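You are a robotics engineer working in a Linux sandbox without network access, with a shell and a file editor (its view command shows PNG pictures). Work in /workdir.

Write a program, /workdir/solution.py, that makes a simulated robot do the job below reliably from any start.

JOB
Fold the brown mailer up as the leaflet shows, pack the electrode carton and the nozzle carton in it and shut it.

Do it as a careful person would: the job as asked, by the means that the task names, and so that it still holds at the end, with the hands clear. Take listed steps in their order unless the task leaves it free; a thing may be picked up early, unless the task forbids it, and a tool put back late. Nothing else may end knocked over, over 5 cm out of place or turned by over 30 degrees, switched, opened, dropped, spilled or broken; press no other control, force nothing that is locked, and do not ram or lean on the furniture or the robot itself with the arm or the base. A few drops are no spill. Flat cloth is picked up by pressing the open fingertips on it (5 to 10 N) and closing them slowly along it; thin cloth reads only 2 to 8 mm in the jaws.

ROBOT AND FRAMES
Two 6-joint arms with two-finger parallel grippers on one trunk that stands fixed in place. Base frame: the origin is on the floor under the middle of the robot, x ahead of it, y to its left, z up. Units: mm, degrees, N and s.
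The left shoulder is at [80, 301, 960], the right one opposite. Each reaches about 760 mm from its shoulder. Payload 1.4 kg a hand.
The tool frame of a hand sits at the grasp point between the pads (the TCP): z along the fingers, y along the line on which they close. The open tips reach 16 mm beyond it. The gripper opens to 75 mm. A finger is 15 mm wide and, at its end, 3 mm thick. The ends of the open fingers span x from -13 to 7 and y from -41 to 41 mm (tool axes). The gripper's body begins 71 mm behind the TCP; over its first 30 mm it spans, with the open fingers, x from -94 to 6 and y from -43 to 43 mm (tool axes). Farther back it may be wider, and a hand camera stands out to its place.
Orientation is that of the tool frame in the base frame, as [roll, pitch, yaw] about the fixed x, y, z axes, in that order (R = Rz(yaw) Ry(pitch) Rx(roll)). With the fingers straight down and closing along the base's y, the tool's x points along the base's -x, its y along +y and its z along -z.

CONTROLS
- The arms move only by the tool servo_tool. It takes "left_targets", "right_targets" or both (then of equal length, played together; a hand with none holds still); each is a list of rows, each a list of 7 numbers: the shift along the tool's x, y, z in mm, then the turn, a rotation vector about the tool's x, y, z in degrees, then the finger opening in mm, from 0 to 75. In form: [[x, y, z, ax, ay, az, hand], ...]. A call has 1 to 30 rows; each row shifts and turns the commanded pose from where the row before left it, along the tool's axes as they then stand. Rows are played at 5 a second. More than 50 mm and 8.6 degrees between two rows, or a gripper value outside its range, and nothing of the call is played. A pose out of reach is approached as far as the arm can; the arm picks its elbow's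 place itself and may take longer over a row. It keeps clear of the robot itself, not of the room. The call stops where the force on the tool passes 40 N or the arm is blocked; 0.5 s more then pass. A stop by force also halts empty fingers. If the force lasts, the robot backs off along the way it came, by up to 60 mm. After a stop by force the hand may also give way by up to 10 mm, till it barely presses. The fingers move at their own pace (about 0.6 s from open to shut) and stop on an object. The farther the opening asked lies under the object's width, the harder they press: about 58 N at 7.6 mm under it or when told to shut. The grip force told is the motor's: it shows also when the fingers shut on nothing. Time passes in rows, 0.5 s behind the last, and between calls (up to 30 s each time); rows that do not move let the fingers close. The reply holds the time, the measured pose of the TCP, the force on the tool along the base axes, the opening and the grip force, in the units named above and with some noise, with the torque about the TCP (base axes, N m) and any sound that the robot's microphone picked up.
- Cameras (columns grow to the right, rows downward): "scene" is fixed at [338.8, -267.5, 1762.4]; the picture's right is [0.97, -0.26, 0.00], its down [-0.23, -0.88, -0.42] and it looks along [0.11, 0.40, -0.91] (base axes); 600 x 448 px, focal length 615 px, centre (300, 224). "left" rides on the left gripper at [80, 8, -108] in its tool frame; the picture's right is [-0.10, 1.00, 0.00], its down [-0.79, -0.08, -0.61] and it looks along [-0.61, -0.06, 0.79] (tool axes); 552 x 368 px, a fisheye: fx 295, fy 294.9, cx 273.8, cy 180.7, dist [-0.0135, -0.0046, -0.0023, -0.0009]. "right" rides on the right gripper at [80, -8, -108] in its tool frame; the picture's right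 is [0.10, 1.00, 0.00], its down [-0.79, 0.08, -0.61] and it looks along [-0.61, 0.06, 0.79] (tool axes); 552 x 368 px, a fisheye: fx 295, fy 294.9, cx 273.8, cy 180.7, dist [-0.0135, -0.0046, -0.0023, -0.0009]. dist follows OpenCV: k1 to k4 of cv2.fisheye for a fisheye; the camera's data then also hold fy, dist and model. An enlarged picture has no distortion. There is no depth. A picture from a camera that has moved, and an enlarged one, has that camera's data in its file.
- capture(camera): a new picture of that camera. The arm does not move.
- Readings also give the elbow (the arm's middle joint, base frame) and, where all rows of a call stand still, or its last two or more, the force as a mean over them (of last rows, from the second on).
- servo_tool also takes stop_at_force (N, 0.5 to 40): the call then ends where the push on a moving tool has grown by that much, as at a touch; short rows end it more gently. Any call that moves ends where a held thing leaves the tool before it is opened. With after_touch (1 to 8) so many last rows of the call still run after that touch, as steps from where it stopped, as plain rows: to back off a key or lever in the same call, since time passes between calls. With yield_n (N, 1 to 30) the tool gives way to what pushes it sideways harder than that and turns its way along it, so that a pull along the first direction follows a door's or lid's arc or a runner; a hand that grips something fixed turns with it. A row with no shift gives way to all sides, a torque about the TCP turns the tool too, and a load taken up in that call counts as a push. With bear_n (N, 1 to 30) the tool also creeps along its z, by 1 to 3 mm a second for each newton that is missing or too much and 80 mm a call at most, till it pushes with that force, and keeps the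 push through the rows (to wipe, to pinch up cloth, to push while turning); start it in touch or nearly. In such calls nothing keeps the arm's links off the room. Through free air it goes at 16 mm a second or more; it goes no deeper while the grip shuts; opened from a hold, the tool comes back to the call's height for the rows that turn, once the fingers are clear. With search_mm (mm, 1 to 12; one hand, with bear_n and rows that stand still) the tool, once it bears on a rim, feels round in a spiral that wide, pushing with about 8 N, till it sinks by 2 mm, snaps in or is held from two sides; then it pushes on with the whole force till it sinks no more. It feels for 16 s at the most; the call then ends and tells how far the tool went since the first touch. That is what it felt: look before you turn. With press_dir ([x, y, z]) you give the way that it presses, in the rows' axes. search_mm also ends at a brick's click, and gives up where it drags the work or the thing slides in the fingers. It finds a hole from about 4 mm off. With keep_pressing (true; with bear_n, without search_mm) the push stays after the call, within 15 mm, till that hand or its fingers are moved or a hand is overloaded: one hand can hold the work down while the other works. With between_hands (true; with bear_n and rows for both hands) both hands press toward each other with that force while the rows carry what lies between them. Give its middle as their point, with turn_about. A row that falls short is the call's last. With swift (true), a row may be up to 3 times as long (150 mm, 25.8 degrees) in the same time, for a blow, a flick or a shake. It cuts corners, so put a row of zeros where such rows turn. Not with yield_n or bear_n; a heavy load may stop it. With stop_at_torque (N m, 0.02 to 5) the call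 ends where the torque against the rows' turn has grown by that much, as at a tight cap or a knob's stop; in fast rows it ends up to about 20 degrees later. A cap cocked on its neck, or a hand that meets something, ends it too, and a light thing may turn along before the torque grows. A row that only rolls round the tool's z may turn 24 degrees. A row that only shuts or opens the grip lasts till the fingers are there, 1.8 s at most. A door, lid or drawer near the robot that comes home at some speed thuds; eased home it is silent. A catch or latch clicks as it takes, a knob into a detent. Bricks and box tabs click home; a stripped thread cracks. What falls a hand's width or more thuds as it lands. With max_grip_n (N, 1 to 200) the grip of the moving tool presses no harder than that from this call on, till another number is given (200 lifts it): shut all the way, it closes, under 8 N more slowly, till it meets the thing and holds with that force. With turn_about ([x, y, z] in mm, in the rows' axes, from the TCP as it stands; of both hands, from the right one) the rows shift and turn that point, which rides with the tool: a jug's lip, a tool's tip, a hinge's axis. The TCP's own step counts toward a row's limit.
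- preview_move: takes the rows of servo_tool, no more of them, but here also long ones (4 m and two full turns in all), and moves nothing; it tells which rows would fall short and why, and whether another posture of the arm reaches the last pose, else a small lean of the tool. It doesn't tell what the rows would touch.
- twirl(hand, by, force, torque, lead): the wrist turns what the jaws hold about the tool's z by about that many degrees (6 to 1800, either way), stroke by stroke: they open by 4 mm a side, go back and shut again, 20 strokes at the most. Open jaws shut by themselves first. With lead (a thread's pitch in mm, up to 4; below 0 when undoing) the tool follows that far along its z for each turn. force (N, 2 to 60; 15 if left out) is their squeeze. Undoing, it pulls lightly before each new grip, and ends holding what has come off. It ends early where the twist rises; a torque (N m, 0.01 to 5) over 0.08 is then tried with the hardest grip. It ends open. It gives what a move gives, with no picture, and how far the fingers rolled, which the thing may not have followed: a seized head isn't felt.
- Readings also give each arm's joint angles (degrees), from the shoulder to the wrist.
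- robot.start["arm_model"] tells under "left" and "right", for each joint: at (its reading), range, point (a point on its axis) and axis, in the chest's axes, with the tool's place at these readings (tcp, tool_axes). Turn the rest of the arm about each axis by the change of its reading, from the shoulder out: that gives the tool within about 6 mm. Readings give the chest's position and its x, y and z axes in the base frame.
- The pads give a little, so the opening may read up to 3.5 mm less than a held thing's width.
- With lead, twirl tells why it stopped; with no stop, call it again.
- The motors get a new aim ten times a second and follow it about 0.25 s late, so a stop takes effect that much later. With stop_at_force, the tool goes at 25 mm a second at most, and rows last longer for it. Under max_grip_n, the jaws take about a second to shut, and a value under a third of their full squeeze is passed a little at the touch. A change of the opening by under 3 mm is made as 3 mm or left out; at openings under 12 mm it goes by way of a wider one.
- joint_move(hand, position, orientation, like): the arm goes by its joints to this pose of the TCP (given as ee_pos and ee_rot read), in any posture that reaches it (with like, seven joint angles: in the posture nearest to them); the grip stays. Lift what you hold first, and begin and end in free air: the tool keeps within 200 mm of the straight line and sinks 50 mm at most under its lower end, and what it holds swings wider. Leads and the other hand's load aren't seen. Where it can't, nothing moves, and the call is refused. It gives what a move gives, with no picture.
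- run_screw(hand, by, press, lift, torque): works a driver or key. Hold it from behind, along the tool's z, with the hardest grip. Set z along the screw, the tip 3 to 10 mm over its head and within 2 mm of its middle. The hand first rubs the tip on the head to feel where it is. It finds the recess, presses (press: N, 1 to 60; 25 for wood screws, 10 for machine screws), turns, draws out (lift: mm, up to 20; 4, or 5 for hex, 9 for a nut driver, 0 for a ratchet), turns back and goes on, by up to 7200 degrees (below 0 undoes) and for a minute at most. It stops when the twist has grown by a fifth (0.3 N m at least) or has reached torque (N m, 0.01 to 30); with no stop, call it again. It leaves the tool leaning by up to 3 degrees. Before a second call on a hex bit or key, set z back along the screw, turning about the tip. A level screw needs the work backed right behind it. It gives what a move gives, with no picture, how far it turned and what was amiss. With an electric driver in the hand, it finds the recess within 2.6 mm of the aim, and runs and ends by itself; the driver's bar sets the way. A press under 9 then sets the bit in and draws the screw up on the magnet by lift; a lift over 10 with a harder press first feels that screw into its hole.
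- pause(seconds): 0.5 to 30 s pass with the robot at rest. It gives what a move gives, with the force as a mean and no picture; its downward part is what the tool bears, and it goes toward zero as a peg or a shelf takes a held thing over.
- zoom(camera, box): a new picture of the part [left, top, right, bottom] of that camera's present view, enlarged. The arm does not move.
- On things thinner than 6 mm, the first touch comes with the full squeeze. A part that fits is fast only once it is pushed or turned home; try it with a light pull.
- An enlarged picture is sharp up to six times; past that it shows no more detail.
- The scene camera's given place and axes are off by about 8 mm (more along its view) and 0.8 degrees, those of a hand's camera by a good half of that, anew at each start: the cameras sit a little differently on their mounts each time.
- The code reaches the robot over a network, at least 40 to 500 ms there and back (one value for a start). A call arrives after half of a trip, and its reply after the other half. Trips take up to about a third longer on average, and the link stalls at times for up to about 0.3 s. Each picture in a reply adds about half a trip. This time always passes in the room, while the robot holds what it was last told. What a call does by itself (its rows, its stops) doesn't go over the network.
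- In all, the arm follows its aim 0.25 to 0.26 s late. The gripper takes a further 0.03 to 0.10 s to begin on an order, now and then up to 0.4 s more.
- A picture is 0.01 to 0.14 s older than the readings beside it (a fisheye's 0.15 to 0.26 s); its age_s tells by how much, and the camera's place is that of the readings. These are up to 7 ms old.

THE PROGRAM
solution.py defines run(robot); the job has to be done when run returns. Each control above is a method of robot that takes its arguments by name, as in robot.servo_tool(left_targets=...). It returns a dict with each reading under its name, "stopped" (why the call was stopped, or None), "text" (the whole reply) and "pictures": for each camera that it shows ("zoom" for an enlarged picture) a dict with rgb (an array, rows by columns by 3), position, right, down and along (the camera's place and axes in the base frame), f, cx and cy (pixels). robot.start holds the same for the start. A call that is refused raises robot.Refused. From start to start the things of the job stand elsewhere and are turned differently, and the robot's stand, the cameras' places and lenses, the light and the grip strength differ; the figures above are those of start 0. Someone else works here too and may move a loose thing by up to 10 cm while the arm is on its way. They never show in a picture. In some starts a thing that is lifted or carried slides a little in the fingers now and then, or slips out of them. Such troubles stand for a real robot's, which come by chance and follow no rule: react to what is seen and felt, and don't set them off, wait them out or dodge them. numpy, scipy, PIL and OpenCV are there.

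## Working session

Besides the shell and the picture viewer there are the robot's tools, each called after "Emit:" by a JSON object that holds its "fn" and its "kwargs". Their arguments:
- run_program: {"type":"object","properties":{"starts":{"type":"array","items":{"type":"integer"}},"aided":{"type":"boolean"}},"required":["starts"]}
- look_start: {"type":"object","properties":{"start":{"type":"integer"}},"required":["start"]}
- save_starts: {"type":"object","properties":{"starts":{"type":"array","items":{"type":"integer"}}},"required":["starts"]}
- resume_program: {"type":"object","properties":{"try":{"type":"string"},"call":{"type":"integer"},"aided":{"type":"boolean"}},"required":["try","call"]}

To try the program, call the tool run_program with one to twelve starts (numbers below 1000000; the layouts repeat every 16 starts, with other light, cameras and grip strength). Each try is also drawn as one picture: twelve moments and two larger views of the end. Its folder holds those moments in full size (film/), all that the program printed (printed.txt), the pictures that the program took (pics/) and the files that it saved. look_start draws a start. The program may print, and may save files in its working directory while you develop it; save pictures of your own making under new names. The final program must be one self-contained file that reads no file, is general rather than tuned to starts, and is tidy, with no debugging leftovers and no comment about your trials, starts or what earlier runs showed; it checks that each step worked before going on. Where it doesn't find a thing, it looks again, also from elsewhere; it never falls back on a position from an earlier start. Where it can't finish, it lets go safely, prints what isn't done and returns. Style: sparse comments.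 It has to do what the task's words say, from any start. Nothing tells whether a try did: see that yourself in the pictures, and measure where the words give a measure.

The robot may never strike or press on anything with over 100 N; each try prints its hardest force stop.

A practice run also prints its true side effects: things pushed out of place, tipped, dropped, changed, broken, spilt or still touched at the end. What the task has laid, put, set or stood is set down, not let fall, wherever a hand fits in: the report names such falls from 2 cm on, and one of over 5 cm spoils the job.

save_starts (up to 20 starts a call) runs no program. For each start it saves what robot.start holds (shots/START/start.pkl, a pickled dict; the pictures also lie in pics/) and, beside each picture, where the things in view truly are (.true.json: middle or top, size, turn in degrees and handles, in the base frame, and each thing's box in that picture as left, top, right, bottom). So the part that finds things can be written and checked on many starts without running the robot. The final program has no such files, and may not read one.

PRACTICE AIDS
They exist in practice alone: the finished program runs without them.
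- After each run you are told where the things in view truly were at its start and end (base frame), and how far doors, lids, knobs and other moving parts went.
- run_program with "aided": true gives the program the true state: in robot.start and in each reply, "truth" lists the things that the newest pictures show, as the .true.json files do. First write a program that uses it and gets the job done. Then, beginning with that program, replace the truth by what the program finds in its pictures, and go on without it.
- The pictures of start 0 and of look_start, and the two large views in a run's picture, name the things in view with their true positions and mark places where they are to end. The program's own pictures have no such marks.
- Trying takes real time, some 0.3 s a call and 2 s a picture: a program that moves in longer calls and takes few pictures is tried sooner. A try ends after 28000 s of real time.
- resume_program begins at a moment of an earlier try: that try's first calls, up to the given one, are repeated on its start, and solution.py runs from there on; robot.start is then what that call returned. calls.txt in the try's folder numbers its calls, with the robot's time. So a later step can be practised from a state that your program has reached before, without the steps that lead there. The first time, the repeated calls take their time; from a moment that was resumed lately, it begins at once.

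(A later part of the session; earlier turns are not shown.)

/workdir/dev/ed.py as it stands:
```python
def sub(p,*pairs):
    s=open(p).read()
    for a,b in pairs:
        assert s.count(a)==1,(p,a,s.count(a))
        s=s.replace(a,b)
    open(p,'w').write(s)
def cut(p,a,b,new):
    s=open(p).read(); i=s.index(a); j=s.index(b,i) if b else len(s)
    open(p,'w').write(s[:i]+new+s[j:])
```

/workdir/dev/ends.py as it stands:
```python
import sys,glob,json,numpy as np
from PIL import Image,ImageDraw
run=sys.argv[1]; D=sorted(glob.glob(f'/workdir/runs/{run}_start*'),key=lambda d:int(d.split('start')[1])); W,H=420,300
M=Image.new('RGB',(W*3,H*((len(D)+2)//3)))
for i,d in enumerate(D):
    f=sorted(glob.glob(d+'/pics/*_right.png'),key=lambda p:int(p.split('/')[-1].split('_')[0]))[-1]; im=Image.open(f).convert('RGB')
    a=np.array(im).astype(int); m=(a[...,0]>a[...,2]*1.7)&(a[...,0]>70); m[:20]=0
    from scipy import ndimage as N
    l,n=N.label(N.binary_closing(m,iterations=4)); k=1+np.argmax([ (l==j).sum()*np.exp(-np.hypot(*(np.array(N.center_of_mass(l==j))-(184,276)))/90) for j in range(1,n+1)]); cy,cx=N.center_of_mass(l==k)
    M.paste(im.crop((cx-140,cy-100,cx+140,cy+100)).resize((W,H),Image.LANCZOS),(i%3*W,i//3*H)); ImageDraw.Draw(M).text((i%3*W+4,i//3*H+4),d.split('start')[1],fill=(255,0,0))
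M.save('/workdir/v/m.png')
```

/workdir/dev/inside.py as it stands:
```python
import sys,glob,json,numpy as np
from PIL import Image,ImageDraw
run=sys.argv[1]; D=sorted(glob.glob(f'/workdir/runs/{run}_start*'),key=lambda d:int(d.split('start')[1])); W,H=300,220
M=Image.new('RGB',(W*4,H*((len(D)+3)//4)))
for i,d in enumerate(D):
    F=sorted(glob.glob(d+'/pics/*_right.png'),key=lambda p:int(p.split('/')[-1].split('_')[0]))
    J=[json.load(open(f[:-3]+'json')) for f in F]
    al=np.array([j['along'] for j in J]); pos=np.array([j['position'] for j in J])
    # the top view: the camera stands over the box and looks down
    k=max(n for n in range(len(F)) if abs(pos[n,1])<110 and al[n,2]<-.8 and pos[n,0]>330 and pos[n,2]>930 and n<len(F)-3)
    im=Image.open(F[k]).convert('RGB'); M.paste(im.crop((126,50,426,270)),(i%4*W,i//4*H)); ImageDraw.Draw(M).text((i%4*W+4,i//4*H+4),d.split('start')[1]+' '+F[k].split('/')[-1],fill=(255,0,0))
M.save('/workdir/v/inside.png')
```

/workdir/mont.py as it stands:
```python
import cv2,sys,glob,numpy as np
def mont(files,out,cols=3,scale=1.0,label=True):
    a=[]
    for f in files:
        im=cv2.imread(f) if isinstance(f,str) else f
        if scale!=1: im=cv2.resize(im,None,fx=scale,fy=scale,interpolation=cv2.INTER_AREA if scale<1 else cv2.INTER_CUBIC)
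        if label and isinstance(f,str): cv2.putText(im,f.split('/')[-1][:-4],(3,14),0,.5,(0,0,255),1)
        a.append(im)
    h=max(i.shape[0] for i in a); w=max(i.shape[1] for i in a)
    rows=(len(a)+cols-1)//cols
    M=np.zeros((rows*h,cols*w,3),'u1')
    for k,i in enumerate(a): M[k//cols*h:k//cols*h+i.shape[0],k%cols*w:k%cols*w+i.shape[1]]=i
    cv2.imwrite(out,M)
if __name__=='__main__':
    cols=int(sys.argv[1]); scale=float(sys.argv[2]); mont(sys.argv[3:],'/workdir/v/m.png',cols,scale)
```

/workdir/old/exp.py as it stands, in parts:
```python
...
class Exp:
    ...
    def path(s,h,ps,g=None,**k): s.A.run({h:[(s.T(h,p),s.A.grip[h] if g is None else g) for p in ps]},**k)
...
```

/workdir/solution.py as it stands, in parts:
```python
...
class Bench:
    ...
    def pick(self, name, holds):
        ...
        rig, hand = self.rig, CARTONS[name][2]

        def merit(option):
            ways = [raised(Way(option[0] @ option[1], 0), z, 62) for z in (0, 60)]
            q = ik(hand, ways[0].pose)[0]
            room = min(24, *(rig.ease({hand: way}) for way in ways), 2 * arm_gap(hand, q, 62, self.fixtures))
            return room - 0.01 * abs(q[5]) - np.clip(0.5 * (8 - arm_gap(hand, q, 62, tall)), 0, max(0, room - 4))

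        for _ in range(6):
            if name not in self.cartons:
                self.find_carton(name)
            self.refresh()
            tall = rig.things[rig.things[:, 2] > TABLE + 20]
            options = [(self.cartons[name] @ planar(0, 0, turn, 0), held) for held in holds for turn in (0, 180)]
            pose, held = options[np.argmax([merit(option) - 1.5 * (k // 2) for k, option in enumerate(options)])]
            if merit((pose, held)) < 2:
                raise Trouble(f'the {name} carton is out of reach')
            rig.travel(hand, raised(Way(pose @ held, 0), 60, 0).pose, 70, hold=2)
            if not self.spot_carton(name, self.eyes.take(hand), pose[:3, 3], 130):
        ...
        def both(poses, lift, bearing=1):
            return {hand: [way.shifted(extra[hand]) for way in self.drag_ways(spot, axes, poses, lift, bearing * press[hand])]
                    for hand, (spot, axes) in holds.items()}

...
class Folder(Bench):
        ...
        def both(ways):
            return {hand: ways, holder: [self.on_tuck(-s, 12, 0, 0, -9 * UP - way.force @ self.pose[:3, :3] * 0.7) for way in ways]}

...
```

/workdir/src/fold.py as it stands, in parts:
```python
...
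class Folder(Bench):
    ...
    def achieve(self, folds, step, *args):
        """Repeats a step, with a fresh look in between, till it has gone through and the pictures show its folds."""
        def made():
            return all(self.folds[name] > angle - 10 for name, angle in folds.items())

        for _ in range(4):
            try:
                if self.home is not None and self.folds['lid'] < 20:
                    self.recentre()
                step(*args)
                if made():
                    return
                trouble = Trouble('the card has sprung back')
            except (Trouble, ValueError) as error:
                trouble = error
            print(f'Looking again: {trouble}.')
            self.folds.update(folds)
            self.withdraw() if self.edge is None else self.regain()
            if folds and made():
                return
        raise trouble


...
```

Emit:
{"fn": "resume_program", "kwargs": {"try": "100_start150", "call": 29, "aided": true}}

```text
start 150: the program ran to its end; ended at 61 s after 1 calls; force stops 1, the hardest at 40 N; side effects: sp electrodes is still touched; picture: runs/101_start150/film.png
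truly, at the start (base frame, mm): brown mailer middle [417.0, -25.0, 741.0], turned -127.0 degrees; electrode carton middle [296.0, 194.0, 748.0], turned -157.0 degrees; brown mailer inside top [420.0, -27.0, 743.0], turned -127.0 degrees; nozzle carton middle [405.0, -233.0, 748.0], turned 96.0 degrees; brown mailer right inner wall middle [307.0, -171.0, 741.0], turned to -0.0 degrees (shut 90.0, open 0.0); brown mailer right wall top middle [326.0, -146.0, 741.0], turned to -0.0 degrees (shut 90.0, open 0.0); brown mailer right outer wall middle [346.0, -119.0, 741.0], turned to -0.0 degrees (shut 90.0, open 0.0); brown mailer right back ear middle [416.0, -159.0, 741.0], turned to 0.0 degrees (shut 90.0, open 0.0); brown mailer right lid wing middle [486.0, -200.0, 741.0], turned to 0.0 degrees (shut 90.0, open 0.0); brown mailer right front ear middle [289.0, -63.0, 741.0], turned to -0.0 degrees (shut 90.0, open 0.0); brown mailer back wall middle [482.0, -74.0, 741.0], turned to -0.0 degrees (shut 90.0, open 0.0); brown mailer lid middle [545.0, -121.0, 741.0], turned to -0.0 degrees (shut 90.0, open 0.0); brown mailer front wall middle [352.0, 23.0, 741.0], turned to 0.0 degrees (shut 90.0, open 0.0); brown mailer tuck flap middle [606.0, -167.0, 741.0], turned to -0.0 degrees (shut 90.0, open 0.0); brown mailer left back ear middle [545.0, 13.0, 741.0], turned to 0.0 degrees (shut 90.0, open 0.0); brown mailer left lid wing middle [604.0, -43.0, 741.0], turned to 0.0 degrees (shut 90.0, open 0.0)
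truly, at the end (base frame, mm): brown mailer middle [417.0, -25.0, 741.0], turned -127.0 degrees; electrode carton middle [355.0, 194.0, 748.0], turned -156.0 degrees; brown mailer inside top [420.0, -27.0, 743.0], turned -127.0 degrees; nozzle carton middle [405.0, -233.0, 748.0], turned 96.0 degrees; brown mailer left front ear middle [417.0, 109.0, 741.0], turned to -0.0 degrees (shut 90.0, open 0.0); brown mailer front wall middle [352.0, 23.0, 741.0], turned to 0.0 degrees (shut 90.0, open 0.0); brown mailer left outer wall middle [487.0, 69.0, 741.0], turned to -0.0 degrees (shut 90.0, open 0.0); brown mailer left wall top middle [507.0, 96.0, 741.0], turned to -0.0 degrees (shut 90.0, open 0.0); brown mailer left inner wall middle [526.0, 121.0, 741.0], turned to -0.0 degrees (shut 90.0, open 0.0); brown mailer right front ear middle [289.0, -63.0, 741.0], turned to -0.0 degrees (shut 90.0, open 0.0); brown mailer left back ear middle [545.0, 13.0, 741.0], turned to 0.0 degrees (shut 90.0, open 0.0); brown mailer right outer wall middle [346.0, -119.0, 741.0], turned to -0.0 degrees (shut 90.0, open 0.0); brown mailer back wall middle [482.0, -74.0, 741.0], turned to -0.0 degrees (shut 90.0, open 0.0); brown mailer right wall top middle [326.0, -146.0, 741.0], turned to -0.0 degrees (shut 90.0, open 0.0); brown mailer right inner wall middle [307.0, -171.0, 741.0], turned to -0.0 degrees (shut 90.0, open 0.0); brown mailer right back ear middle [416.0, -159.0, 741.0], turned to 0.0 degrees (shut 90.0, open 0.0)
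truly, parts that move: brown mailer right inner wall turns from 90 (shut) to 0 (open) degrees: -0 at the start, -0 to -0 on the way, -0 at the end; brown mailer right wall top turns from 90 (shut) to 0 (open) degrees: -0 at the start, -0 to -0 on the way, -0 at the end; brown mailer right outer wall turns from 90 (shut) to 0 (open) degrees: -0 at the start, -0 to -0 on the way, -0 at the end; brown mailer right back ear turns from 90 (shut) to 0 (open) degrees: 0 at the start, 0 to 0 on the way, 0 at the end; brown mailer right lid wing turns from 90 (shut) to 0 (open) degrees: 0 at the start, 0 to 0 on the way, 0 at the end; brown mailer right front ear turns from 90 (shut) to 0 (open) degrees: -0 at the start, -0 to -0 on the way, -0 at the end; brown mailer back wall turns from 90 (shut) to 0 (open) degrees: -0 at the start, -0 to -0 on the way, -0 at the end; brown mailer lid turns from 90 (shut) to 0 (open) degrees: -0 at the start, -0 to -0 on the way, -0 at the end
stopped in row 7 (left hand): the force on the tool passed its limit at 40 N (the readings are from after the stop); the commanded pose is now the measured one [293.8, 187.9, 772.5] [-176.5, -0.4, -158.5] [2.2, 0.3, 5.4] 63.9
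[([355.0, 194.0, 748.0], -156.0)]
```

```bash
cd /workdir && cp sol_100.py solution.py && ls runs/101_start150/pics && python3 mont.py 2 1 runs/100_start150/pics/035_left.png $(ls runs/101_start150/pics/*left.png | tail -1)
```

```text
039_left.json
039_left.png
```

View /workdir/v/m.png

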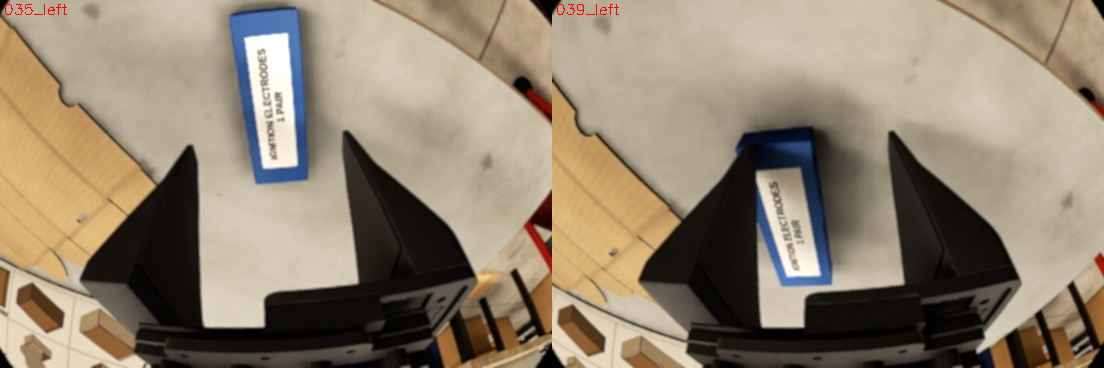

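```bash
cd /workdir && python3 - <<'E'
import sys; sys.path.insert(0,'dev')
from ed import sub
sub('src/fold.py',("""        for _ in range(4):
            try:
                if self.home""","""        for _ in range(6):
            try:
                if self.home"""))
E
python3 dev/build.py; cp solution.py sol_102.py; diff sol_100.py solution.py; grep -n "#" solution.py | cut -c1-190; grep -n -i "open(\|pickle\|truth\|\.show\|log(\|sleep\|import " solution.py; head -12 solution.py
```

```text
unused: [] left: ["            print(f'Looking again: {trouble}.')", "        print('The mailer is folded, packed and shut.')", "        print(f'Giving up: {trouble}. Not done:', ', '.join(step[0] for step in steps) + '.')"]
1989 lines; longest 159
1959c1959
<         for _ in range(4):
---
>         for _ in range(6):
16:# --- Frames and kinematics
144:# --- The shapes of the mailer and the arms
146:# The blank's frame: origin under the middle of its floor, x along the long side, y toward the lid.
297:# --- Moving the arms
546:            # Rows are relative, so a command that was only estimated after a stop is made known again by an absolute move.
553:# --- Finding things in pictures
606:        redness += ramp(self.rgb[..., 0], 243, 252) * np.maximum(0, np.minimum(0.55 * greenness, 0.17) - redness)  # clipped red
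883:# --- The cameras
1001:# --- Looking, picking and laying out
1009:# Where the left hand looks from: azimuth and size of its lean, azimuth of its camera, tilt, fingertips' height.
1419:# --- Folding, packing and shutting
1423:# Rolling a side flap: its rise and curl, the fingertip's place on it, the hand's lean and tilt, the fingers' spread, their push.
1685:                # A tab that catches only as the fingers let go is not all the way home yet.
7:import contextlib
8:import itertools
9:import re
11:import cv2
12:import numpy as np
13:from scipy.spatial import ConvexHull, cKDTree
14:from scipy.spatial.transform import Rotation as Ro
604:        tint = np.log(self.rgb + 8) - cast.astype(np.float32)
803:    tint = plan(view, np.log(view.rgb + 8) * view.open[..., None], 0)[100:220, 50:390].reshape(-1, 3)
804:    tint = tint[tint.min(1) > np.log(70)]
"""Folds the brown mailer, packs the electrode and nozzle cartons and shuts it.

The flat blank is the calibration target for the cameras and arms. A jointed model of it is
fitted to the pictures after each step, and all moves are planned on that model.
Lengths are in mm, angles in degrees, forces in N.
"""
import contextlib
import itertools
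import re

import cv2
import numpy as np
```

Emit:
{"fn": "run_program", "kwargs": {"starts": [152,153,154,155,156,157,158,159,160,161,162,163]}}

```text
start 152: the program ran to its end; ended at 876 s after 396 calls; force stops 0; side effects: none; picture: runs/102_start152/film.png
truly, at the start (base frame, mm): brown mailer middle [318.0, 148.0, 741.0], turned 63.0 degrees; electrode carton middle [507.0, 399.0, 748.0], turned 170.0 degrees; brown mailer inside top [315.0, 150.0, 743.0], turned 63.0 degrees; nozzle carton middle [441.0, -290.0, 748.0], turned 6.0 degrees; brown mailer right lid wing middle [219.0, 308.0, 741.0], turned to 0.0 degrees (shut 90.0, open 0.0); brown mailer right back ear middle [296.0, 279.0, 741.0], turned to 0.0 degrees (shut 90.0, open 0.0); brown mailer right inner wall middle [401.0, 311.0, 741.0], turned to -0.0 degrees (shut 90.0, open 0.0); brown mailer right wall top middle [386.0, 282.0, 741.0], turned to -0.0 degrees (shut 90.0, open 0.0); brown mailer lid middle [175.0, 220.0, 741.0], turned to -0.0 degrees (shut 90.0, open 0.0); brown mailer right outer wall middle [372.0, 253.0, 741.0], turned to -0.0 degrees (shut 90.0, open 0.0); brown mailer back wall middle [246.0, 184.0, 741.0], turned to -0.0 degrees (shut 90.0, open 0.0); brown mailer left inner wall middle [236.0, -16.0, 741.0], turned to -0.0 degrees (shut 90.0, open 0.0)
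truly, at the end (base frame, mm): brown mailer middle [402.0, 5.0, 741.0], turned -90.0 degrees; electrode carton middle [381.0, 6.0, 751.0], turned 93.0 degrees
truly, parts that move: brown mailer right lid wing turns from 90 (shut) to 0 (open) degrees: 0 at the start, 0 to 159.6 on the way, 94.3 at the end; brown mailer right back ear turns from 90 (shut) to 0 (open) degrees: 0 at the start, -69.9 to 151.6 on the way, 89.5 at the end; brown mailer right inner wall turns from 90 (shut) to 0 (open) degrees: -0 at the start, -0 to 110.3 on the way, 97.8 at the end; brown mailer right wall top turns from 90 (shut) to 0 (open) degrees: -0 at the start, -0 to 99.4 on the way, 81.4 at the end; brown mailer lid turns from 90 (shut) to 0 (open) degrees: -0 at the start, -25.2 to 91.5 on the way, 91.5 at the end; brown mailer right outer wall turns from 90 (shut) to 0 (open) degrees: -0 at the start, -0 to 90.4 on the way, 89.6 at the end; brown mailer back wall turns from 90 (shut) to 0 (open) degrees: -0 at the start, -0 to 158.4 on the way, 91.2 at the end; brown mailer left inner wall turns from 90 (shut) to 0 (open) degrees: -0 at the start, -0 to 110.8 on the way, 97.9 at the end
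The mailer is folded, packed and shut.

start 153: the program ran to its end; ended at 963 s after 406 calls; force stops 0; side effects: none; picture: runs/102_start153/film.png
truly, at the start (base frame, mm): brown mailer middle [399.0, -125.0, 741.0], turned -9.0 degrees; electrode carton middle [424.0, 269.0, 748.0], turned 83.0 degrees; brown mailer inside top [400.0, -121.0, 743.0], turned -9.0 degrees; nozzle carton middle [288.0, -336.0, 748.0], turned -141.0 degrees; brown mailer left lid wing middle [327.0, 49.0, 741.0], turned to 0.0 degrees (shut 90.0, open 0.0); brown mailer left back ear middle [305.0, -29.0, 741.0], turned to 0.0 degrees (shut 90.0, open 0.0); brown mailer left wall top middle [250.0, -101.0, 741.0], turned to -0.0 degrees (shut 90.0, open 0.0); brown mailer left outer wall middle [282.0, -106.0, 741.0], turned to -0.0 degrees (shut 90.0, open 0.0); brown mailer left inner wall middle [218.0, -96.0, 741.0], turned to -0.0 degrees (shut 90.0, open 0.0); brown mailer lid middle [424.0, 34.0, 741.0], turned to -0.0 degrees (shut 90.0, open 0.0); brown mailer left front ear middle [281.0, -187.0, 741.0], turned to -0.0 degrees (shut 90.0, open 0.0); brown mailer back wall middle [412.0, -45.0, 741.0], turned to -0.0 degrees (shut 90.0, open 0.0); brown mailer front wall middle [386.0, -204.0, 741.0], turned to 0.0 degrees (shut 90.0, open 0.0); brown mailer tuck flap middle [436.0, 109.0, 741.0], turned to -0.0 degrees (shut 90.0, open 0.0); brown mailer right front ear middle [493.0, -220.0, 741.0], turned to -0.0 degrees (shut 90.0, open 0.0); brown mailer right lid wing middle [521.0, 19.0, 741.0], turned to 0.0 degrees (shut 90.0, open 0.0)
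truly, at the end (base frame, mm): brown mailer middle [409.0, -3.0, 741.0], turned -91.0 degrees; electrode carton middle [388.0, -3.0, 751.0], turned -89.0 degrees
truly, parts that move: brown mailer left lid wing turns from 90 (shut) to 0 (open) degrees: 0 at the start, -0.2 to 157.1 on the way, 93.1 at the end; brown mailer left back ear turns from 90 (shut) to 0 (open) degrees: 0 at the start, -66.9 to 149.2 on the way, 89.5 at the end; brown mailer left wall top turns from 90 (shut) to 0 (open) degrees: -0 at the start, -0.1 to 99.2 on the way, 82.2 at the end; brown mailer left outer wall turns from 90 (shut) to 0 (open) degrees: -0 at the start, -0 to 90.4 on the way, 89.6 at the end; brown mailer left inner wall turns from 90 (shut) to 0 (open) degrees: -0 at the start, -1.6 to 99.8 on the way, 97 at the end; brown mailer lid turns from 90 (shut) to 0 (open) degrees: -0 at the start, -24.7 to 91.5 on the way, 91.5 at the end; brown mailer left front ear turns from 90 (shut) to 0 (open) degrees: -0 at the start, -52.7 to 145.9 on the way, 89.4 at the end; brown mailer back wall turns from 90 (shut) to 0 (open) degrees: -0 at the start, -0.1 to 157.5 on the way, 91.2 at the end
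The mailer is folded, packed and shut.

start 154: the program ran to its end; ended at 1120 s after 447 calls; force stops 0; side effects: none; picture: runs/102_start154/film.png
truly, at the start (base frame, mm): brown mailer middle [491.0, 46.0, 741.0], turned -165.0 degrees; electrode carton middle [453.0, 341.0, 748.0], turned -15.0 degrees; brown mailer inside top [492.0, 43.0, 743.0], turned -165.0 degrees; nozzle carton middle [451.0, -252.0, 748.0], turned 61.0 degrees; brown mailer right back ear middle [407.0, -58.0, 741.0], turned to 0.0 degrees (shut 90.0, open 0.0); brown mailer right inner wall middle [314.0, 0.0, 741.0], turned to -0.0 degrees (shut 90.0, open 0.0); brown mailer right wall top middle [345.0, 8.0, 741.0], turned to -0.0 degrees (shut 90.0, open 0.0); brown mailer right lid wing middle [437.0, -134.0, 741.0], turned to 0.0 degrees (shut 90.0, open 0.0); brown mailer right outer wall middle [377.0, 16.0, 741.0], turned to -0.0 degrees (shut 90.0, open 0.0); brown mailer right front ear middle [367.0, 96.0, 741.0], turned to -0.0 degrees (shut 90.0, open 0.0); brown mailer back wall middle [512.0, -32.0, 741.0], turned to -0.0 degrees (shut 90.0, open 0.0); brown mailer lid middle [532.0, -109.0, 741.0], turned to -0.0 degrees (shut 90.0, open 0.0); brown mailer front wall middle [470.0, 124.0, 741.0], turned to 0.0 degrees (shut 90.0, open 0.0); brown mailer tuck flap middle [551.0, -182.0, 741.0], turned to -0.0 degrees (shut 90.0, open 0.0); brown mailer left front ear middle [574.0, 151.0, 741.0], turned to -0.0 degrees (shut 90.0, open 0.0); brown mailer left lid wing middle [627.0, -84.0, 741.0], turned to 0.0 degrees (shut 90.0, open 0.0)
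truly, at the end (base frame, mm): brown mailer middle [411.0, -5.0, 741.0], turned -90.0 degrees; electrode carton middle [391.0, -3.0, 751.0], turned -92.0 degrees
truly, parts that move: brown mailer right back ear turns from 90 (shut) to 0 (open) degrees: 0 at the start, -56 to 144 on the way, 89.5 at the end; brown mailer right inner wall turns from 90 (shut) to 0 (open) degrees: -0 at the start, -0 to 108.7 on the way, 98.2 at the end; brown mailer right wall top turns from 90 (shut) to 0 (open) degrees: -0 at the start, -0.2 to 99.6 on the way, 81 at the end; brown mailer right lid wing turns from 90 (shut) to 0 (open) degrees: 0 at the start, 0 to 160.1 on the way, 94.9 at the end; brown mailer right outer wall turns from 90 (shut) to 0 (open) degrees: -0 at the start, -0 to 90.4 on the way, 89.6 at the end; brown mailer right front ear turns from 90 (shut) to 0 (open) degrees: -0 at the start, -41.9 to 147.7 on the way, 89.4 at the end; brown mailer back wall turns from 90 (shut) to 0 (open) degrees: -0 at the start, -0.1 to 154.2 on the way, 91.2 at the end; brown mailer lid turns from 90 (shut) to 0 (open) degrees: -0 at the start, -24.2 to 91.4 on the way, 91.4 at the end
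The mailer is folded, packed and shut.

start 155: the program ran to its end; ended at 1026 s after 455 calls; force stops 1, the hardest at 40 N; side effects: none; picture: runs/102_start155/film.png
truly, at the start (base frame, mm): brown mailer middle [367.0, -92.0, 741.0], turned -83.0 degrees; electrode carton middle [573.0, 164.0, 748.0], turned -171.0 degrees; brown mailer inside top [371.0, -92.0, 743.0], turned -83.0 degrees; nozzle carton middle [507.0, -287.0, 748.0], turned -75.0 degrees; brown mailer right inner wall middle [390.0, -274.0, 741.0], turned to -0.0 degrees (shut 90.0, open 0.0); brown mailer right front ear middle [302.0, -209.0, 741.0], turned to -0.0 degrees (shut 90.0, open 0.0); brown mailer right wall top middle [386.0, -242.0, 741.0], turned to -0.0 degrees (shut 90.0, open 0.0); brown mailer right outer wall middle [382.0, -209.0, 741.0], turned to -0.0 degrees (shut 90.0, open 0.0); brown mailer left inner wall middle [345.0, 89.0, 741.0], turned to -0.0 degrees (shut 90.0, open 0.0)
truly, at the end (base frame, mm): brown mailer middle [406.0, 9.0, 741.0], turned -88.0 degrees; electrode carton middle [384.0, 8.0, 751.0], turned 92.0 degrees
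truly, parts that move: brown mailer right inner wall turns from 90 (shut) to 0 (open) degrees: -0 at the start, -1.6 to 110.3 on the way, 99.1 at the end; brown mailer right front ear turns from 90 (shut) to 0 (open) degrees: -0 at the start, -44.5 to 148.9 on the way, 89.4 at the end; brown mailer right wall top turns from 90 (shut) to 0 (open) degrees: -0 at the start, -0 to 99.6 on the way, 80.1 at the end; brown mailer right outer wall turns from 90 (shut) to 0 (open) degrees: -0 at the start, -0 to 90.4 on the way, 89.6 at the end; brown mailer left inner wall turns from 90 (shut) to 0 (open) degrees: -0 at the start, -1.6 to 108.5 on the way, 85.3 at the end; brown mailer right back ear turns from 90 (shut) to 0 (open) degrees: 0 at the start, -64.5 to 147.5 on the way, 89.5 at the end; brown mailer left front ear turns from 90 (shut) to 0 (open) degrees: -0 at the start, -44.5 to 148.9 on the way, 89.4 at the end; brown mailer left outer wall turns from 90 (shut) to 0 (open) degrees: -0 at the start, -0 to 90.4 on the way, 89.5 at the end
Looking again: a hand has met something in its way.
The mailer is folded, packed and shut.

start 156: the program ran to its end; ended at 1046 s after 445 calls; force stops 0; side effects: none; picture: runs/102_start156/film.png
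truly, at the start (base frame, mm): brown mailer middle [420.0, 16.0, 741.0], turned -111.0 degrees; electrode carton middle [537.0, 250.0, 748.0], turned -20.0 degrees; brown mailer inside top [424.0, 15.0, 743.0], turned -111.0 degrees; nozzle carton middle [530.0, -272.0, 748.0], turned 27.0 degrees; brown mailer right inner wall middle [355.0, -155.0, 741.0], turned to -0.0 degrees (shut 90.0, open 0.0); brown mailer left front ear middle [384.0, 145.0, 741.0], turned to -0.0 degrees (shut 90.0, open 0.0); brown mailer right wall top middle [366.0, -125.0, 741.0], turned to -0.0 degrees (shut 90.0, open 0.0); brown mailer left inner wall middle [485.0, 187.0, 741.0], turned to -0.0 degrees (shut 90.0, open 0.0); brown mailer left wall top middle [474.0, 157.0, 741.0], turned to -0.0 degrees (shut 90.0, open 0.0)
truly, at the end (base frame, mm): brown mailer middle [415.0, -2.0, 741.0], turned -87.0 degrees; electrode carton middle [395.0, -2.0, 751.0], turned -90.0 degrees
truly, parts that move: brown mailer right inner wall turns from 90 (shut) to 0 (open) degrees: -0 at the start, -0 to 110.3 on the way, 98.1 at the end; brown mailer left front ear turns from 90 (shut) to 0 (open) degrees: -0 at the start, -29.6 to 147.5 on the way, 89.4 at the end; brown mailer right wall top turns from 90 (shut) to 0 (open) degrees: -0 at the start, -0 to 99.6 on the way, 81.2 at the end; brown mailer left inner wall turns from 90 (shut) to 0 (open) degrees: -0 at the start, -0 to 110.4 on the way, 97.4 at the end; brown mailer left wall top turns from 90 (shut) to 0 (open) degrees: -0 at the start, -0 to 99 on the way, 81.8 at the end; brown mailer front wall turns from 90 (shut) to 0 (open) degrees: 0 at the start, 0 to 147.4 on the way, 89.2 at the end; brown mailer left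 outer wall turns from 90 (shut) to 0 (open) degrees: -0 at the start, -0.1 to 90.4 on the way, 89.6 at the end; brown mailer right front ear turns from 90 (shut) to 0 (open) degrees: -0 at the start, -29.6 to 145.9 on the way, 89.4 at the end
The mailer is folded, packed and shut.

start 157: the program ran to its end; ended at 921 s after 421 calls; force stops 0; side effects: none; picture: runs/102_start157/film.png
truly, at the start (base frame, mm): brown mailer middle [407.0, 25.0, 741.0], turned -79.0 degrees; electrode carton middle [457.0, 452.0, 748.0], turned 62.0 degrees; brown mailer inside top [411.0, 26.0, 743.0], turned -79.0 degrees; nozzle carton middle [374.0, -269.0, 748.0], turned 167.0 degrees; brown mailer left inner wall middle [373.0, 205.0, 741.0], turned to -0.0 degrees (shut 90.0, open 0.0); brown mailer left wall top middle [379.0, 173.0, 741.0], turned to -0.0 degrees (shut 90.0, open 0.0); brown mailer left outer wall middle [385.0, 141.0, 741.0], turned to -0.0 degrees (shut 90.0, open 0.0); brown mailer left front ear middle [309.0, 116.0, 741.0], turned to -0.0 degrees (shut 90.0, open 0.0); brown mailer left back ear middle [466.0, 145.0, 741.0], turned to 0.0 degrees (shut 90.0, open 0.0); brown mailer right front ear middle [349.0, -95.0, 741.0], turned to -0.0 degrees (shut 90.0, open 0.0); brown mailer front wall middle [328.0, 10.0, 741.0], turned to 0.0 degrees (shut 90.0, open 0.0); brown mailer right outer wall middle [429.0, -91.0, 741.0], turned to -0.0 degrees (shut 90.0, open 0.0); brown mailer back wall middle [487.0, 40.0, 741.0], turned to -0.0 degrees (shut 90.0, open 0.0); brown mailer left lid wing middle [547.0, 151.0, 741.0], turned to 0.0 degrees (shut 90.0, open 0.0); brown mailer right wall top middle [435.0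, -123.0, 741.0], turned to -0.0 degrees (shut 90.0, open 0.0); brown mailer right inner wall middle [441.0, -155.0, 741.0], turned to -0.0 degrees (shut 90.0, open 0.0)
truly, at the end (base frame, mm): 
truly, parts that move: brown mailer left inner wall turns from 90 (shut) to 0 (open) degrees: -0 at the start, -0.8 to 110.3 on the way, 98.1 at the end; brown mailer left wall top turns from 90 (shut) to 0 (open) degrees: -0 at the start, -0 to 99.4 on the way, 81.1 at the end; brown mailer left outer wall turns from 90 (shut) to 0 (open) degrees: -0 at the start, -0 to 90.4 on the way, 89.6 at the end; brown mailer left front ear turns from 90 (shut) to 0 (open) degrees: -0 at the start, -41.4 to 151 on the way, 89.4 at the end; brown mailer left back ear turns from 90 (shut) to 0 (open) degrees: 0 at the start, -66.4 to 150 on the way, 89.5 at the end; brown mailer right front ear turns from 90 (shut) to 0 (open) degrees: -0 at the start, -41.4 to 151 on the way, 89.4 at the end; brown mailer front wall turns from 90 (shut) to 0 (open) degrees: 0 at the start, 0 to 150.3 on the way, 89.2 at the end; brown mailer right outer wall turns from 90 (shut) to 0 (open) degrees: -0 at the start, -0 to 90.4 on the way, 89.6 at the end
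The mailer is folded, packed and shut.

start 158: the program ran to its end; ended at 982 s after 425 calls; force stops 0; side effects: none; picture: runs/102_start158/film.png
truly, at the start (base frame, mm): brown mailer middle [374.0, 60.0, 741.0], turned -86.0 degrees; electrode carton middle [340.0, 415.0, 748.0], turned 61.0 degrees; brown mailer inside top [378.0, 61.0, 743.0], turned -86.0 degrees; nozzle carton middle [440.0, -198.0, 748.0], turned 62.0 degrees; brown mailer right front ear middle [303.0, -53.0, 741.0], turned to -0.0 degrees (shut 90.0, open 0.0); brown mailer left inner wall middle [360.0, 243.0, 741.0], turned to -0.0 degrees (shut 90.0, open 0.0); brown mailer left wall top middle [362.0, 211.0, 741.0], turned to -0.0 degrees (shut 90.0, open 0.0); brown mailer left front ear middle [286.0, 161.0, 741.0], turned to -0.0 degrees (shut 90.0, open 0.0); brown mailer left outer wall middle [365.0, 178.0, 741.0], turned to -0.0 degrees (shut 90.0, open 0.0); brown mailer front wall middle [293.0, 54.0, 741.0], turned to 0.0 degrees (shut 90.0, open 0.0); brown mailer right outer wall middle [383.0, -57.0, 741.0], turned to -0.0 degrees (shut 90.0, open 0.0); brown mailer right wall top middle [385.0, -90.0, 741.0], turned to -0.0 degrees (shut 90.0, open 0.0); brown mailer right inner wall middle [388.0, -122.0, 741.0], turned to -0.0 degrees (shut 90.0, open 0.0); brown mailer left back ear middle [445.0, 174.0, 741.0], turned to 0.0 degrees (shut 90.0, open 0.0); brown mailer right back ear middle [461.0, -41.0, 741.0], turned to 0.0 degrees (shut 90.0, open 0.0); brown mailer back wall middle [455.0, 67.0, 741.0], turned to -0.0 degrees (shut 90.0, open 0.0)
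truly, at the end (base frame, mm): brown mailer middle [403.0, -5.0, 741.0], turned -92.0 degrees; electrode carton middle [382.0, -5.0, 751.0], turned -89.0 degrees
truly, parts that move: brown mailer right front ear turns from 90 (shut) to 0 (open) degrees: -0 at the start, -51.1 to 147.9 on the way, 89.4 at the end; brown mailer left inner wall turns from 90 (shut) to 0 (open) degrees: -0 at the start, -1.6 to 111 on the way, 97.8 at the end; brown mailer left wall top turns from 90 (shut) to 0 (open) degrees: -0 at the start, -0 to 99.3 on the way, 81.4 at the end; brown mailer left front ear turns from 90 (shut) to 0 (open) degrees: -0 at the start, -51.1 to 146.8 on the way, 89.4 at the end; brown mailer left outer wall turns from 90 (shut) to 0 (open) degrees: -0 at the start, -0 to 90.4 on the way, 89.6 at the end; brown mailer front wall turns from 90 (shut) to 0 (open) degrees: 0 at the start, 0 to 152.8 on the way, 89.2 at the end; brown mailer right outer wall turns from 90 (shut) to 0 (open) degrees: -0 at the start, -0 to 90.4 on the way, 89.6 at the end; brown mailer right wall top turns from 90 (shut) to 0 (open) degrees: -0 at the start, -0 to 99.5 on the way, 82 at the end
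The mailer is folded, packed and shut.

start 159: the program ran to its end; ended at 979 s after 425 calls; force stops 0; side effects: none; picture: runs/102_start159/film.png
truly, at the start (base frame, mm): brown mailer middle [372.0, -27.0, 741.0], turned -117.0 degrees; electrode carton middle [434.0, 260.0, 748.0], turned 56.0 degrees; brown mailer inside top [375.0, -29.0, 743.0], turned -117.0 degrees; nozzle carton middle [359.0, -342.0, 748.0], turned -171.0 degrees; brown mailer right back ear middle [394.0, -159.0, 741.0], turned to 0.0 degrees (shut 90.0, open 0.0); brown mailer right wall top middle [303.0, -162.0, 741.0], turned to -0.0 degrees (shut 90.0, open 0.0); brown mailer right inner wall middle [289.0, -190.0, 741.0], turned to -0.0 degrees (shut 90.0, open 0.0); brown mailer right outer wall middle [318.0, -133.0, 741.0], turned to -0.0 degrees (shut 90.0, open 0.0); brown mailer right lid wing middle [470.0, -188.0, 741.0], turned to 0.0 degrees (shut 90.0, open 0.0); brown mailer back wall middle [444.0, -64.0, 741.0], turned to -0.0 degrees (shut 90.0, open 0.0); brown mailer right front ear middle [252.0, -87.0, 741.0], turned to -0.0 degrees (shut 90.0, open 0.0); brown mailer lid middle [515.0, -100.0, 741.0], turned to -0.0 degrees (shut 90.0, open 0.0); brown mailer tuck flap middle [582.0, -135.0, 741.0], turned to -0.0 degrees (shut 90.0, open 0.0); brown mailer front wall middle [300.0, 9.0, 741.0], turned to 0.0 degrees (shut 90.0, open 0.0); brown mailer left back ear middle [491.0, 32.0, 741.0], turned to 0.0 degrees (shut 90.0, open 0.0); brown mailer left lid wing middle [560.0, -13.0, 741.0], turned to 0.0 degrees (shut 90.0, open 0.0)
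truly, at the end (base frame, mm): brown mailer middle [413.0, 0.0, 741.0], turned -92.0 degrees; electrode carton middle [393.0, 0.0, 751.0], turned -88.0 degrees
truly, parts that move: brown mailer right back ear turns from 90 (shut) to 0 (open) degrees: 0 at the start, -51 to 149.5 on the way, 89.5 at the end; brown mailer right wall top turns from 90 (shut) to 0 (open) degrees: -0 at the start, -0 to 99.5 on the way, 81.3 at the end; brown mailer right inner wall turns from 90 (shut) to 0 (open) degrees: -0 at the start, -0 to 111.4 on the way, 97.9 at the end; brown mailer right outer wall turns from 90 (shut) to 0 (open) degrees: -0 at the start, -0 to 90.4 on the way, 89.6 at the end; brown mailer right lid wing turns from 90 (shut) to 0 (open) degrees: 0 at the start, -3.1 to 159.9 on the way, 94.7 at the end; brown mailer back wall turns from 90 (shut) to 0 (open) degrees: -0 at the start, -0.1 to 152.8 on the way, 91.2 at the end; brown mailer right front ear turns from 90 (shut) to 0 (open) degrees: -0 at the start, -53.2 to 150.7 on the way, 89.4 at the end; brown mailer lid turns from 90 (shut) to 0 (open) degrees: -0 at the start, -24.5 to 91.5 on the way, 91.5 at the end
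The mailer is folded, packed and shut.

start 160: the program ran to its end; ended at 1046 s after 457 calls; force stops 0; side effects: none; picture: runs/102_start160/film.png
truly, at the start (base frame, mm): brown mailer middle [453.0, 150.0, 741.0], turned -125.0 degrees; electrode carton middle [400.0, 385.0, 748.0], turned -27.0 degrees; brown mailer inside top [456.0, 147.0, 743.0], turned -125.0 degrees; nozzle carton middle [399.0, -64.0, 748.0], turned 71.0 degrees; brown mailer front wall middle [387.0, 196.0, 741.0], turned to 0.0 degrees (shut 90.0, open 0.0); brown mailer right front ear middle [326.0, 107.0, 741.0], turned to -0.0 degrees (shut 90.0, open 0.0); brown mailer left front ear middle [449.0, 283.0, 741.0], turned to -0.0 degrees (shut 90.0, open 0.0); brown mailer right outer wall middle [385.0, 53.0, 741.0], turned to -0.0 degrees (shut 90.0, open 0.0); brown mailer left outer wall middle [520.0, 246.0, 741.0], turned to -0.0 degrees (shut 90.0, open 0.0); brown mailer right wall top middle [366.0, 26.0, 741.0], turned to -0.0 degrees (shut 90.0, open 0.0); brown mailer left wall top middle [539.0, 273.0, 741.0], turned to -0.0 degrees (shut 90.0, open 0.0); brown mailer right inner wall middle [348.0, 0.0, 741.0], turned to -0.0 degrees (shut 90.0, open 0.0); brown mailer back wall middle [519.0, 103.0, 741.0], turned to -0.0 degrees (shut 90.0, open 0.0); brown mailer left inner wall middle [557.0, 299.0, 741.0], turned to -0.0 degrees (shut 90.0, open 0.0); brown mailer right back ear middle [457.0, 16.0, 741.0], turned to 0.0 degrees (shut 90.0, open 0.0); brown mailer left back ear middle [580.0, 192.0, 741.0], turned to 0.0 degrees (shut 90.0, open 0.0)
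truly, at the end (base frame, mm): brown mailer middle [386.0, -7.0, 741.0], turned -91.0 degrees; electrode carton middle [366.0, -4.0, 751.0], turned -90.0 degrees
truly, parts that move: brown mailer front wall turns from 90 (shut) to 0 (open) degrees: 0 at the start, 0 to 152.7 on the way, 89.3 at the end; brown mailer right front ear turns from 90 (shut) to 0 (open) degrees: -0 at the start, -50.6 to 144.8 on the way, 89.4 at the end; brown mailer left front ear turns from 90 (shut) to 0 (open) degrees: -0 at the start, -50.6 to 151.4 on the way, 89.4 at the end; brown mailer right outer wall turns from 90 (shut) to 0 (open) degrees: -0 at the start, -0.1 to 90.4 on the way, 89.6 at the end; brown mailer left outer wall turns from 90 (shut) to 0 (open) degrees: -0 at the start, -0.5 to 90.4 on the way, 89.6 at the end; brown mailer right wall top turns from 90 (shut) to 0 (open) degrees: -0 at the start, -0 to 99.4 on the way, 83.2 at the end; brown mailer left wall top turns from 90 (shut) to 0 (open) degrees: -0 at the start, -0 to 99.3 on the way, 81.2 at the end; brown mailer right inner wall turns from 90 (shut) to 0 (open) degrees: -0 at the start, -0 to 100.7 on the way, 96.1 at the end
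The mailer is folded, packed and shut.

start 161: the program ran to its end; ended at 940 s after 430 calls; force stops 0; side effects: none; picture: runs/102_start161/film.png
truly, at the start (base frame, mm): brown mailer middle [435.0, -82.0, 741.0], turned -62.0 degrees; electrode carton middle [583.0, 248.0, 748.0], turned 35.0 degrees; brown mailer inside top [439.0, -80.0, 743.0], turned -62.0 degrees; nozzle carton middle [577.0, -315.0, 748.0], turned -31.0 degrees; brown mailer right front ear middle [415.0, -214.0, 741.0], turned to -0.0 degrees (shut 90.0, open 0.0)
truly, at the end (base frame, mm): brown mailer middle [402.0, -3.0, 741.0], turned -93.0 degrees
truly, parts that move: brown mailer right front ear turns from 90 (shut) to 0 (open) degrees: -0 at the start, -49.1 to 147.1 on the way, 89.4 at the end; brown mailer left wall top turns from 90 (shut) to 0 (open) degrees: -0 at the start, -0 to 99.4 on the way, 80.9 at the end; brown mailer left outer wall turns from 90 (shut) to 0 (open) degrees: -0 at the start, -0 to 90.4 on the way, 89.6 at the end; brown mailer left front ear turns from 90 (shut) to 0 (open) degrees: -0 at the start, -49.1 to 147.6 on the way, 89.4 at the end; brown mailer left inner wall turns from 90 (shut) to 0 (open) degrees: -0 at the start, -1.6 to 110.8 on the way, 98.4 at the end; brown mailer left back ear turns from 90 (shut) to 0 (open) degrees: 0 at the start, -55.4 to 147.2 on the way, 89.5 at the end; brown mailer front wall turns from 90 (shut) to 0 (open) degrees: 0 at the start, 0 to 152.3 on the way, 89.3 at the end; brown mailer back wall turns from 90 (shut) to 0 (open) degrees: -0 at the start, -0.1 to 154 on the way, 91.2 at the end
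The mailer is folded, packed and shut.

start 162: the program ran to its end; ended at 1035 s after 452 calls; force stops 0; side effects: none; picture: runs/102_start162/film.png
truly, at the start (base frame, mm): brown mailer middle [494.0, 38.0, 741.0], turned -121.0 degrees; electrode carton middle [392.0, 269.0, 748.0], turned 107.0 degrees; brown mailer inside top [497.0, 36.0, 743.0], turned -121.0 degrees; nozzle carton middle [563.0, -365.0, 748.0], turned -169.0 degrees; brown mailer right inner wall middle [400.0, -118.0, 741.0], turned to -0.0 degrees (shut 90.0, open 0.0); brown mailer right wall top middle [416.0, -91.0, 741.0], turned to -0.0 degrees (shut 90.0, open 0.0); brown mailer front wall middle [425.0, 80.0, 741.0], turned to 0.0 degrees (shut 90.0, open 0.0); brown mailer right front ear middle [370.0, -13.0, 741.0], turned to -0.0 degrees (shut 90.0, open 0.0); brown mailer right outer wall middle [433.0, -63.0, 741.0], turned to -0.0 degrees (shut 90.0, open 0.0); brown mailer right back ear middle [507.0, -95.0, 741.0], turned to 0.0 degrees (shut 90.0, open 0.0); brown mailer left front ear middle [481.0, 171.0, 741.0], turned to -0.0 degrees (shut 90.0, open 0.0); brown mailer right lid wing middle [581.0, -129.0, 741.0], turned to 0.0 degrees (shut 90.0, open 0.0); brown mailer left outer wall middle [554.0, 139.0, 741.0], turned to -0.0 degrees (shut 90.0, open 0.0); brown mailer left wall top middle [571.0, 168.0, 741.0], turned to -0.0 degrees (shut 90.0, open 0.0); brown mailer back wall middle [563.0, -4.0, 741.0], turned to -0.0 degrees (shut 90.0, open 0.0); brown mailer left inner wall middle [588.0, 195.0, 741.0], turned to -0.0 degrees (shut 90.0, open 0.0)
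truly, at the end (base frame, mm): brown mailer middle [401.0, 6.0, 741.0], turned -85.0 degrees
truly, parts that move: brown mailer right inner wall turns from 90 (shut) to 0 (open) degrees: -0 at the start, -0 to 110.4 on the way, 97.7 at the end; brown mailer right wall top turns from 90 (shut) to 0 (open) degrees: -0 at the start, -0.2 to 99.2 on the way, 81.6 at the end; brown mailer front wall turns from 90 (shut) to 0 (open) degrees: 0 at the start, 0 to 149.3 on the way, 89.2 at the end; brown mailer right front ear turns from 90 (shut) to 0 (open) degrees: -0 at the start, -37.7 to 146.5 on the way, 89.4 at the end; brown mailer right outer wall turns from 90 (shut) to 0 (open) degrees: -0 at the start, -0 to 90.3 on the way, 89.6 at the end; brown mailer right back ear turns from 90 (shut) to 0 (open) degrees: 0 at the start, -64.9 to 146.6 on the way, 89.5 at the end; brown mailer left front ear turns from 90 (shut) to 0 (open) degrees: -0 at the start, -37.7 to 146 on the way, 89.4 at the end; brown mailer right lid wing turns from 90 (shut) to 0 (open) degrees: 0 at the start, 0 to 151.7 on the way, 89.7 at the end
The mailer is folded, packed and shut.

start 163: the program ran to its end; ended at 1034 s after 455 calls; force stops 0; side effects: none; picture: runs/102_start163/film.png
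truly, at the start (base frame, mm): brown mailer middle [460.0, 28.0, 741.0], turned -92.0 degrees; electrode carton middle [508.0, 475.0, 748.0], turned 65.0 degrees; brown mailer inside top [464.0, 28.0, 743.0], turned -92.0 degrees; nozzle carton middle [414.0, -238.0, 748.0], turned 34.0 degrees; brown mailer right front ear middle [377.0, -77.0, 741.0], turned to -0.0 degrees (shut 90.0, open 0.0); brown mailer left front ear middle [384.0, 138.0, 741.0], turned to -0.0 degrees (shut 90.0, open 0.0); brown mailer left inner wall middle [466.0, 211.0, 741.0], turned to -0.0 degrees (shut 90.0, open 0.0); brown mailer left wall top middle [465.0, 179.0, 741.0], turned to -0.0 degrees (shut 90.0, open 0.0); brown mailer right outer wall middle [456.0, -90.0, 741.0], turned to -0.0 degrees (shut 90.0, open 0.0); brown mailer left outer wall middle [463.0, 146.0, 741.0], turned to -0.0 degrees (shut 90.0, open 0.0); brown mailer right wall top middle [455.0, -123.0, 741.0], turned to -0.0 degrees (shut 90.0, open 0.0); brown mailer front wall middle [379.0, 30.0, 741.0], turned to 0.0 degrees (shut 90.0, open 0.0); brown mailer right inner wall middle [454.0, -155.0, 741.0], turned to -0.0 degrees (shut 90.0, open 0.0); brown mailer left back ear middle [543.0, 133.0, 741.0], turned to 0.0 degrees (shut 90.0, open 0.0); brown mailer right back ear middle [536.0, -82.0, 741.0], turned to 0.0 degrees (shut 90.0, open 0.0); brown mailer back wall middle [541.0, 25.0, 741.0], turned to -0.0 degrees (shut 90.0, open 0.0)
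truly, at the end (base frame, mm): brown mailer middle [408.0, -2.0, 741.0], turned -90.0 degrees; electrode carton middle [389.0, -2.0, 751.0], turned -89.0 degrees
truly, parts that move: brown mailer right front ear turns from 90 (shut) to 0 (open) degrees: -0 at the start, -45.1 to 148.2 on the way, 89.4 at the end; brown mailer left front ear turns from 90 (shut) to 0 (open) degrees: -0 at the start, -45.1 to 148.3 on the way, 89.4 at the end; brown mailer left inner wall turns from 90 (shut) to 0 (open) degrees: -0 at the start, -1.6 to 110.3 on the way, 97.9 at the end; brown mailer left wall top turns from 90 (shut) to 0 (open) degrees: -0 at the start, -0 to 99 on the way, 81.3 at the end; brown mailer right outer wall turns from 90 (shut) to 0 (open) degrees: -0 at the start, -0 to 90.4 on the way, 89.6 at the end; brown mailer left outer wall turns from 90 (shut) to 0 (open) degrees: -0 at the start, -0.4 to 90.4 on the way, 89.6 at the end; brown mailer right wall top turns from 90 (shut) to 0 (open) degrees: -0 at the start, -0 to 99.2 on the way, 80.4 at the end; brown mailer front wall turns from 90 (shut) to 0 (open) degrees: 0 at the start, 0 to 151.2 on the way, 89.2 at the end
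Looking again: the electrode carton has slipped out.
The mailer is folded, packed and shut.
```

```bash
cd /workdir && python3 dev/ends.py 102 && python3 dev/inside.py 102 && python3 - <<'E'
from PIL import Image
a=Image.open('v/m.png'); b=Image.open('v/inside.png'); a=a.resize((945,900)); b=b.resize((945,520))
M=Image.new('RGB',(945,1420)); M.paste(a,(0,0)); M.paste(b,(0,900)); M.save('v/both.png')
E
cmp solution.py sol_102.py && echo same; grep -n joint_move runs/102_start155/calls.txt; sed -n 240,300p runs/102_start155/calls.txt | tr '\n' ';'
```

```text
same
163:163 332.9 s joint_move
165:165 337.6 s joint_move
275:275 611.0 s joint_move
278:278 617.9 s joint_move
240 528.3 s zoom;241 528.5 s capture;242 534.9 s servo_tool;243 537.5 s servo_tool;244 538.7 s servo_tool;245 539.9 s servo_tool;246 548.7 s servo_tool;247 551.3 s servo_tool;248 552.5 s servo_tool;249 553.9 s servo_tool;250 558.2 s servo_tool;251 560.0 s servo_tool;252 562.2 s servo_tool;253 567.2 s servo_tool;254 569.2 s servo_tool;255 569.3 s zoom;256 569.5 s capture;257 571.2 s servo_tool;258 574.4 s servo_tool;259 576.2 s servo_tool;260 583.1 s servo_tool;261 585.9 s servo_tool;262 587.7 s servo_tool;263 589.1 s servo_tool;264 590.5 s servo_tool;265 591.7 s servo_tool;266 594.1 s servo_tool;267 597.5 s servo_tool;268 598.5 s servo_tool;269 599.5 s servo_tool;270 602.1 s servo_tool;271 603.1 s servo_tool;272 604.3 s servo_tool;273 605.9 s servo_tool;274 610.2 s servo_tool;275 611.0 s joint_move;276 612.6 s servo_tool;277 617.1 s servo_tool;278 617.9 s joint_move;279 618.0 s zoom;280 621.9 s servo_tool;281 622.0 s capture;282 625.9 s servo_tool;283 626.9 s servo_tool;284 631.7 s servo_tool;285 632.9 s servo_tool;286 635.1 s servo_tool;287 637.0 s servo_tool;288 638.8 s servo_tool;289 640.1 s servo_tool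;290 644.7 s servo_tool;291 644.8 s zoom;292 648.6 s servo_tool;293 648.7 s capture;294 654.6 s servo_tool;295 656.6 s servo_tool;296 658.0 s servo_tool;297 659.2 s servo_tool;298 660.4 s servo_tool;299 661.4 s servo_tool;300 664.1 s servo_tool;
```

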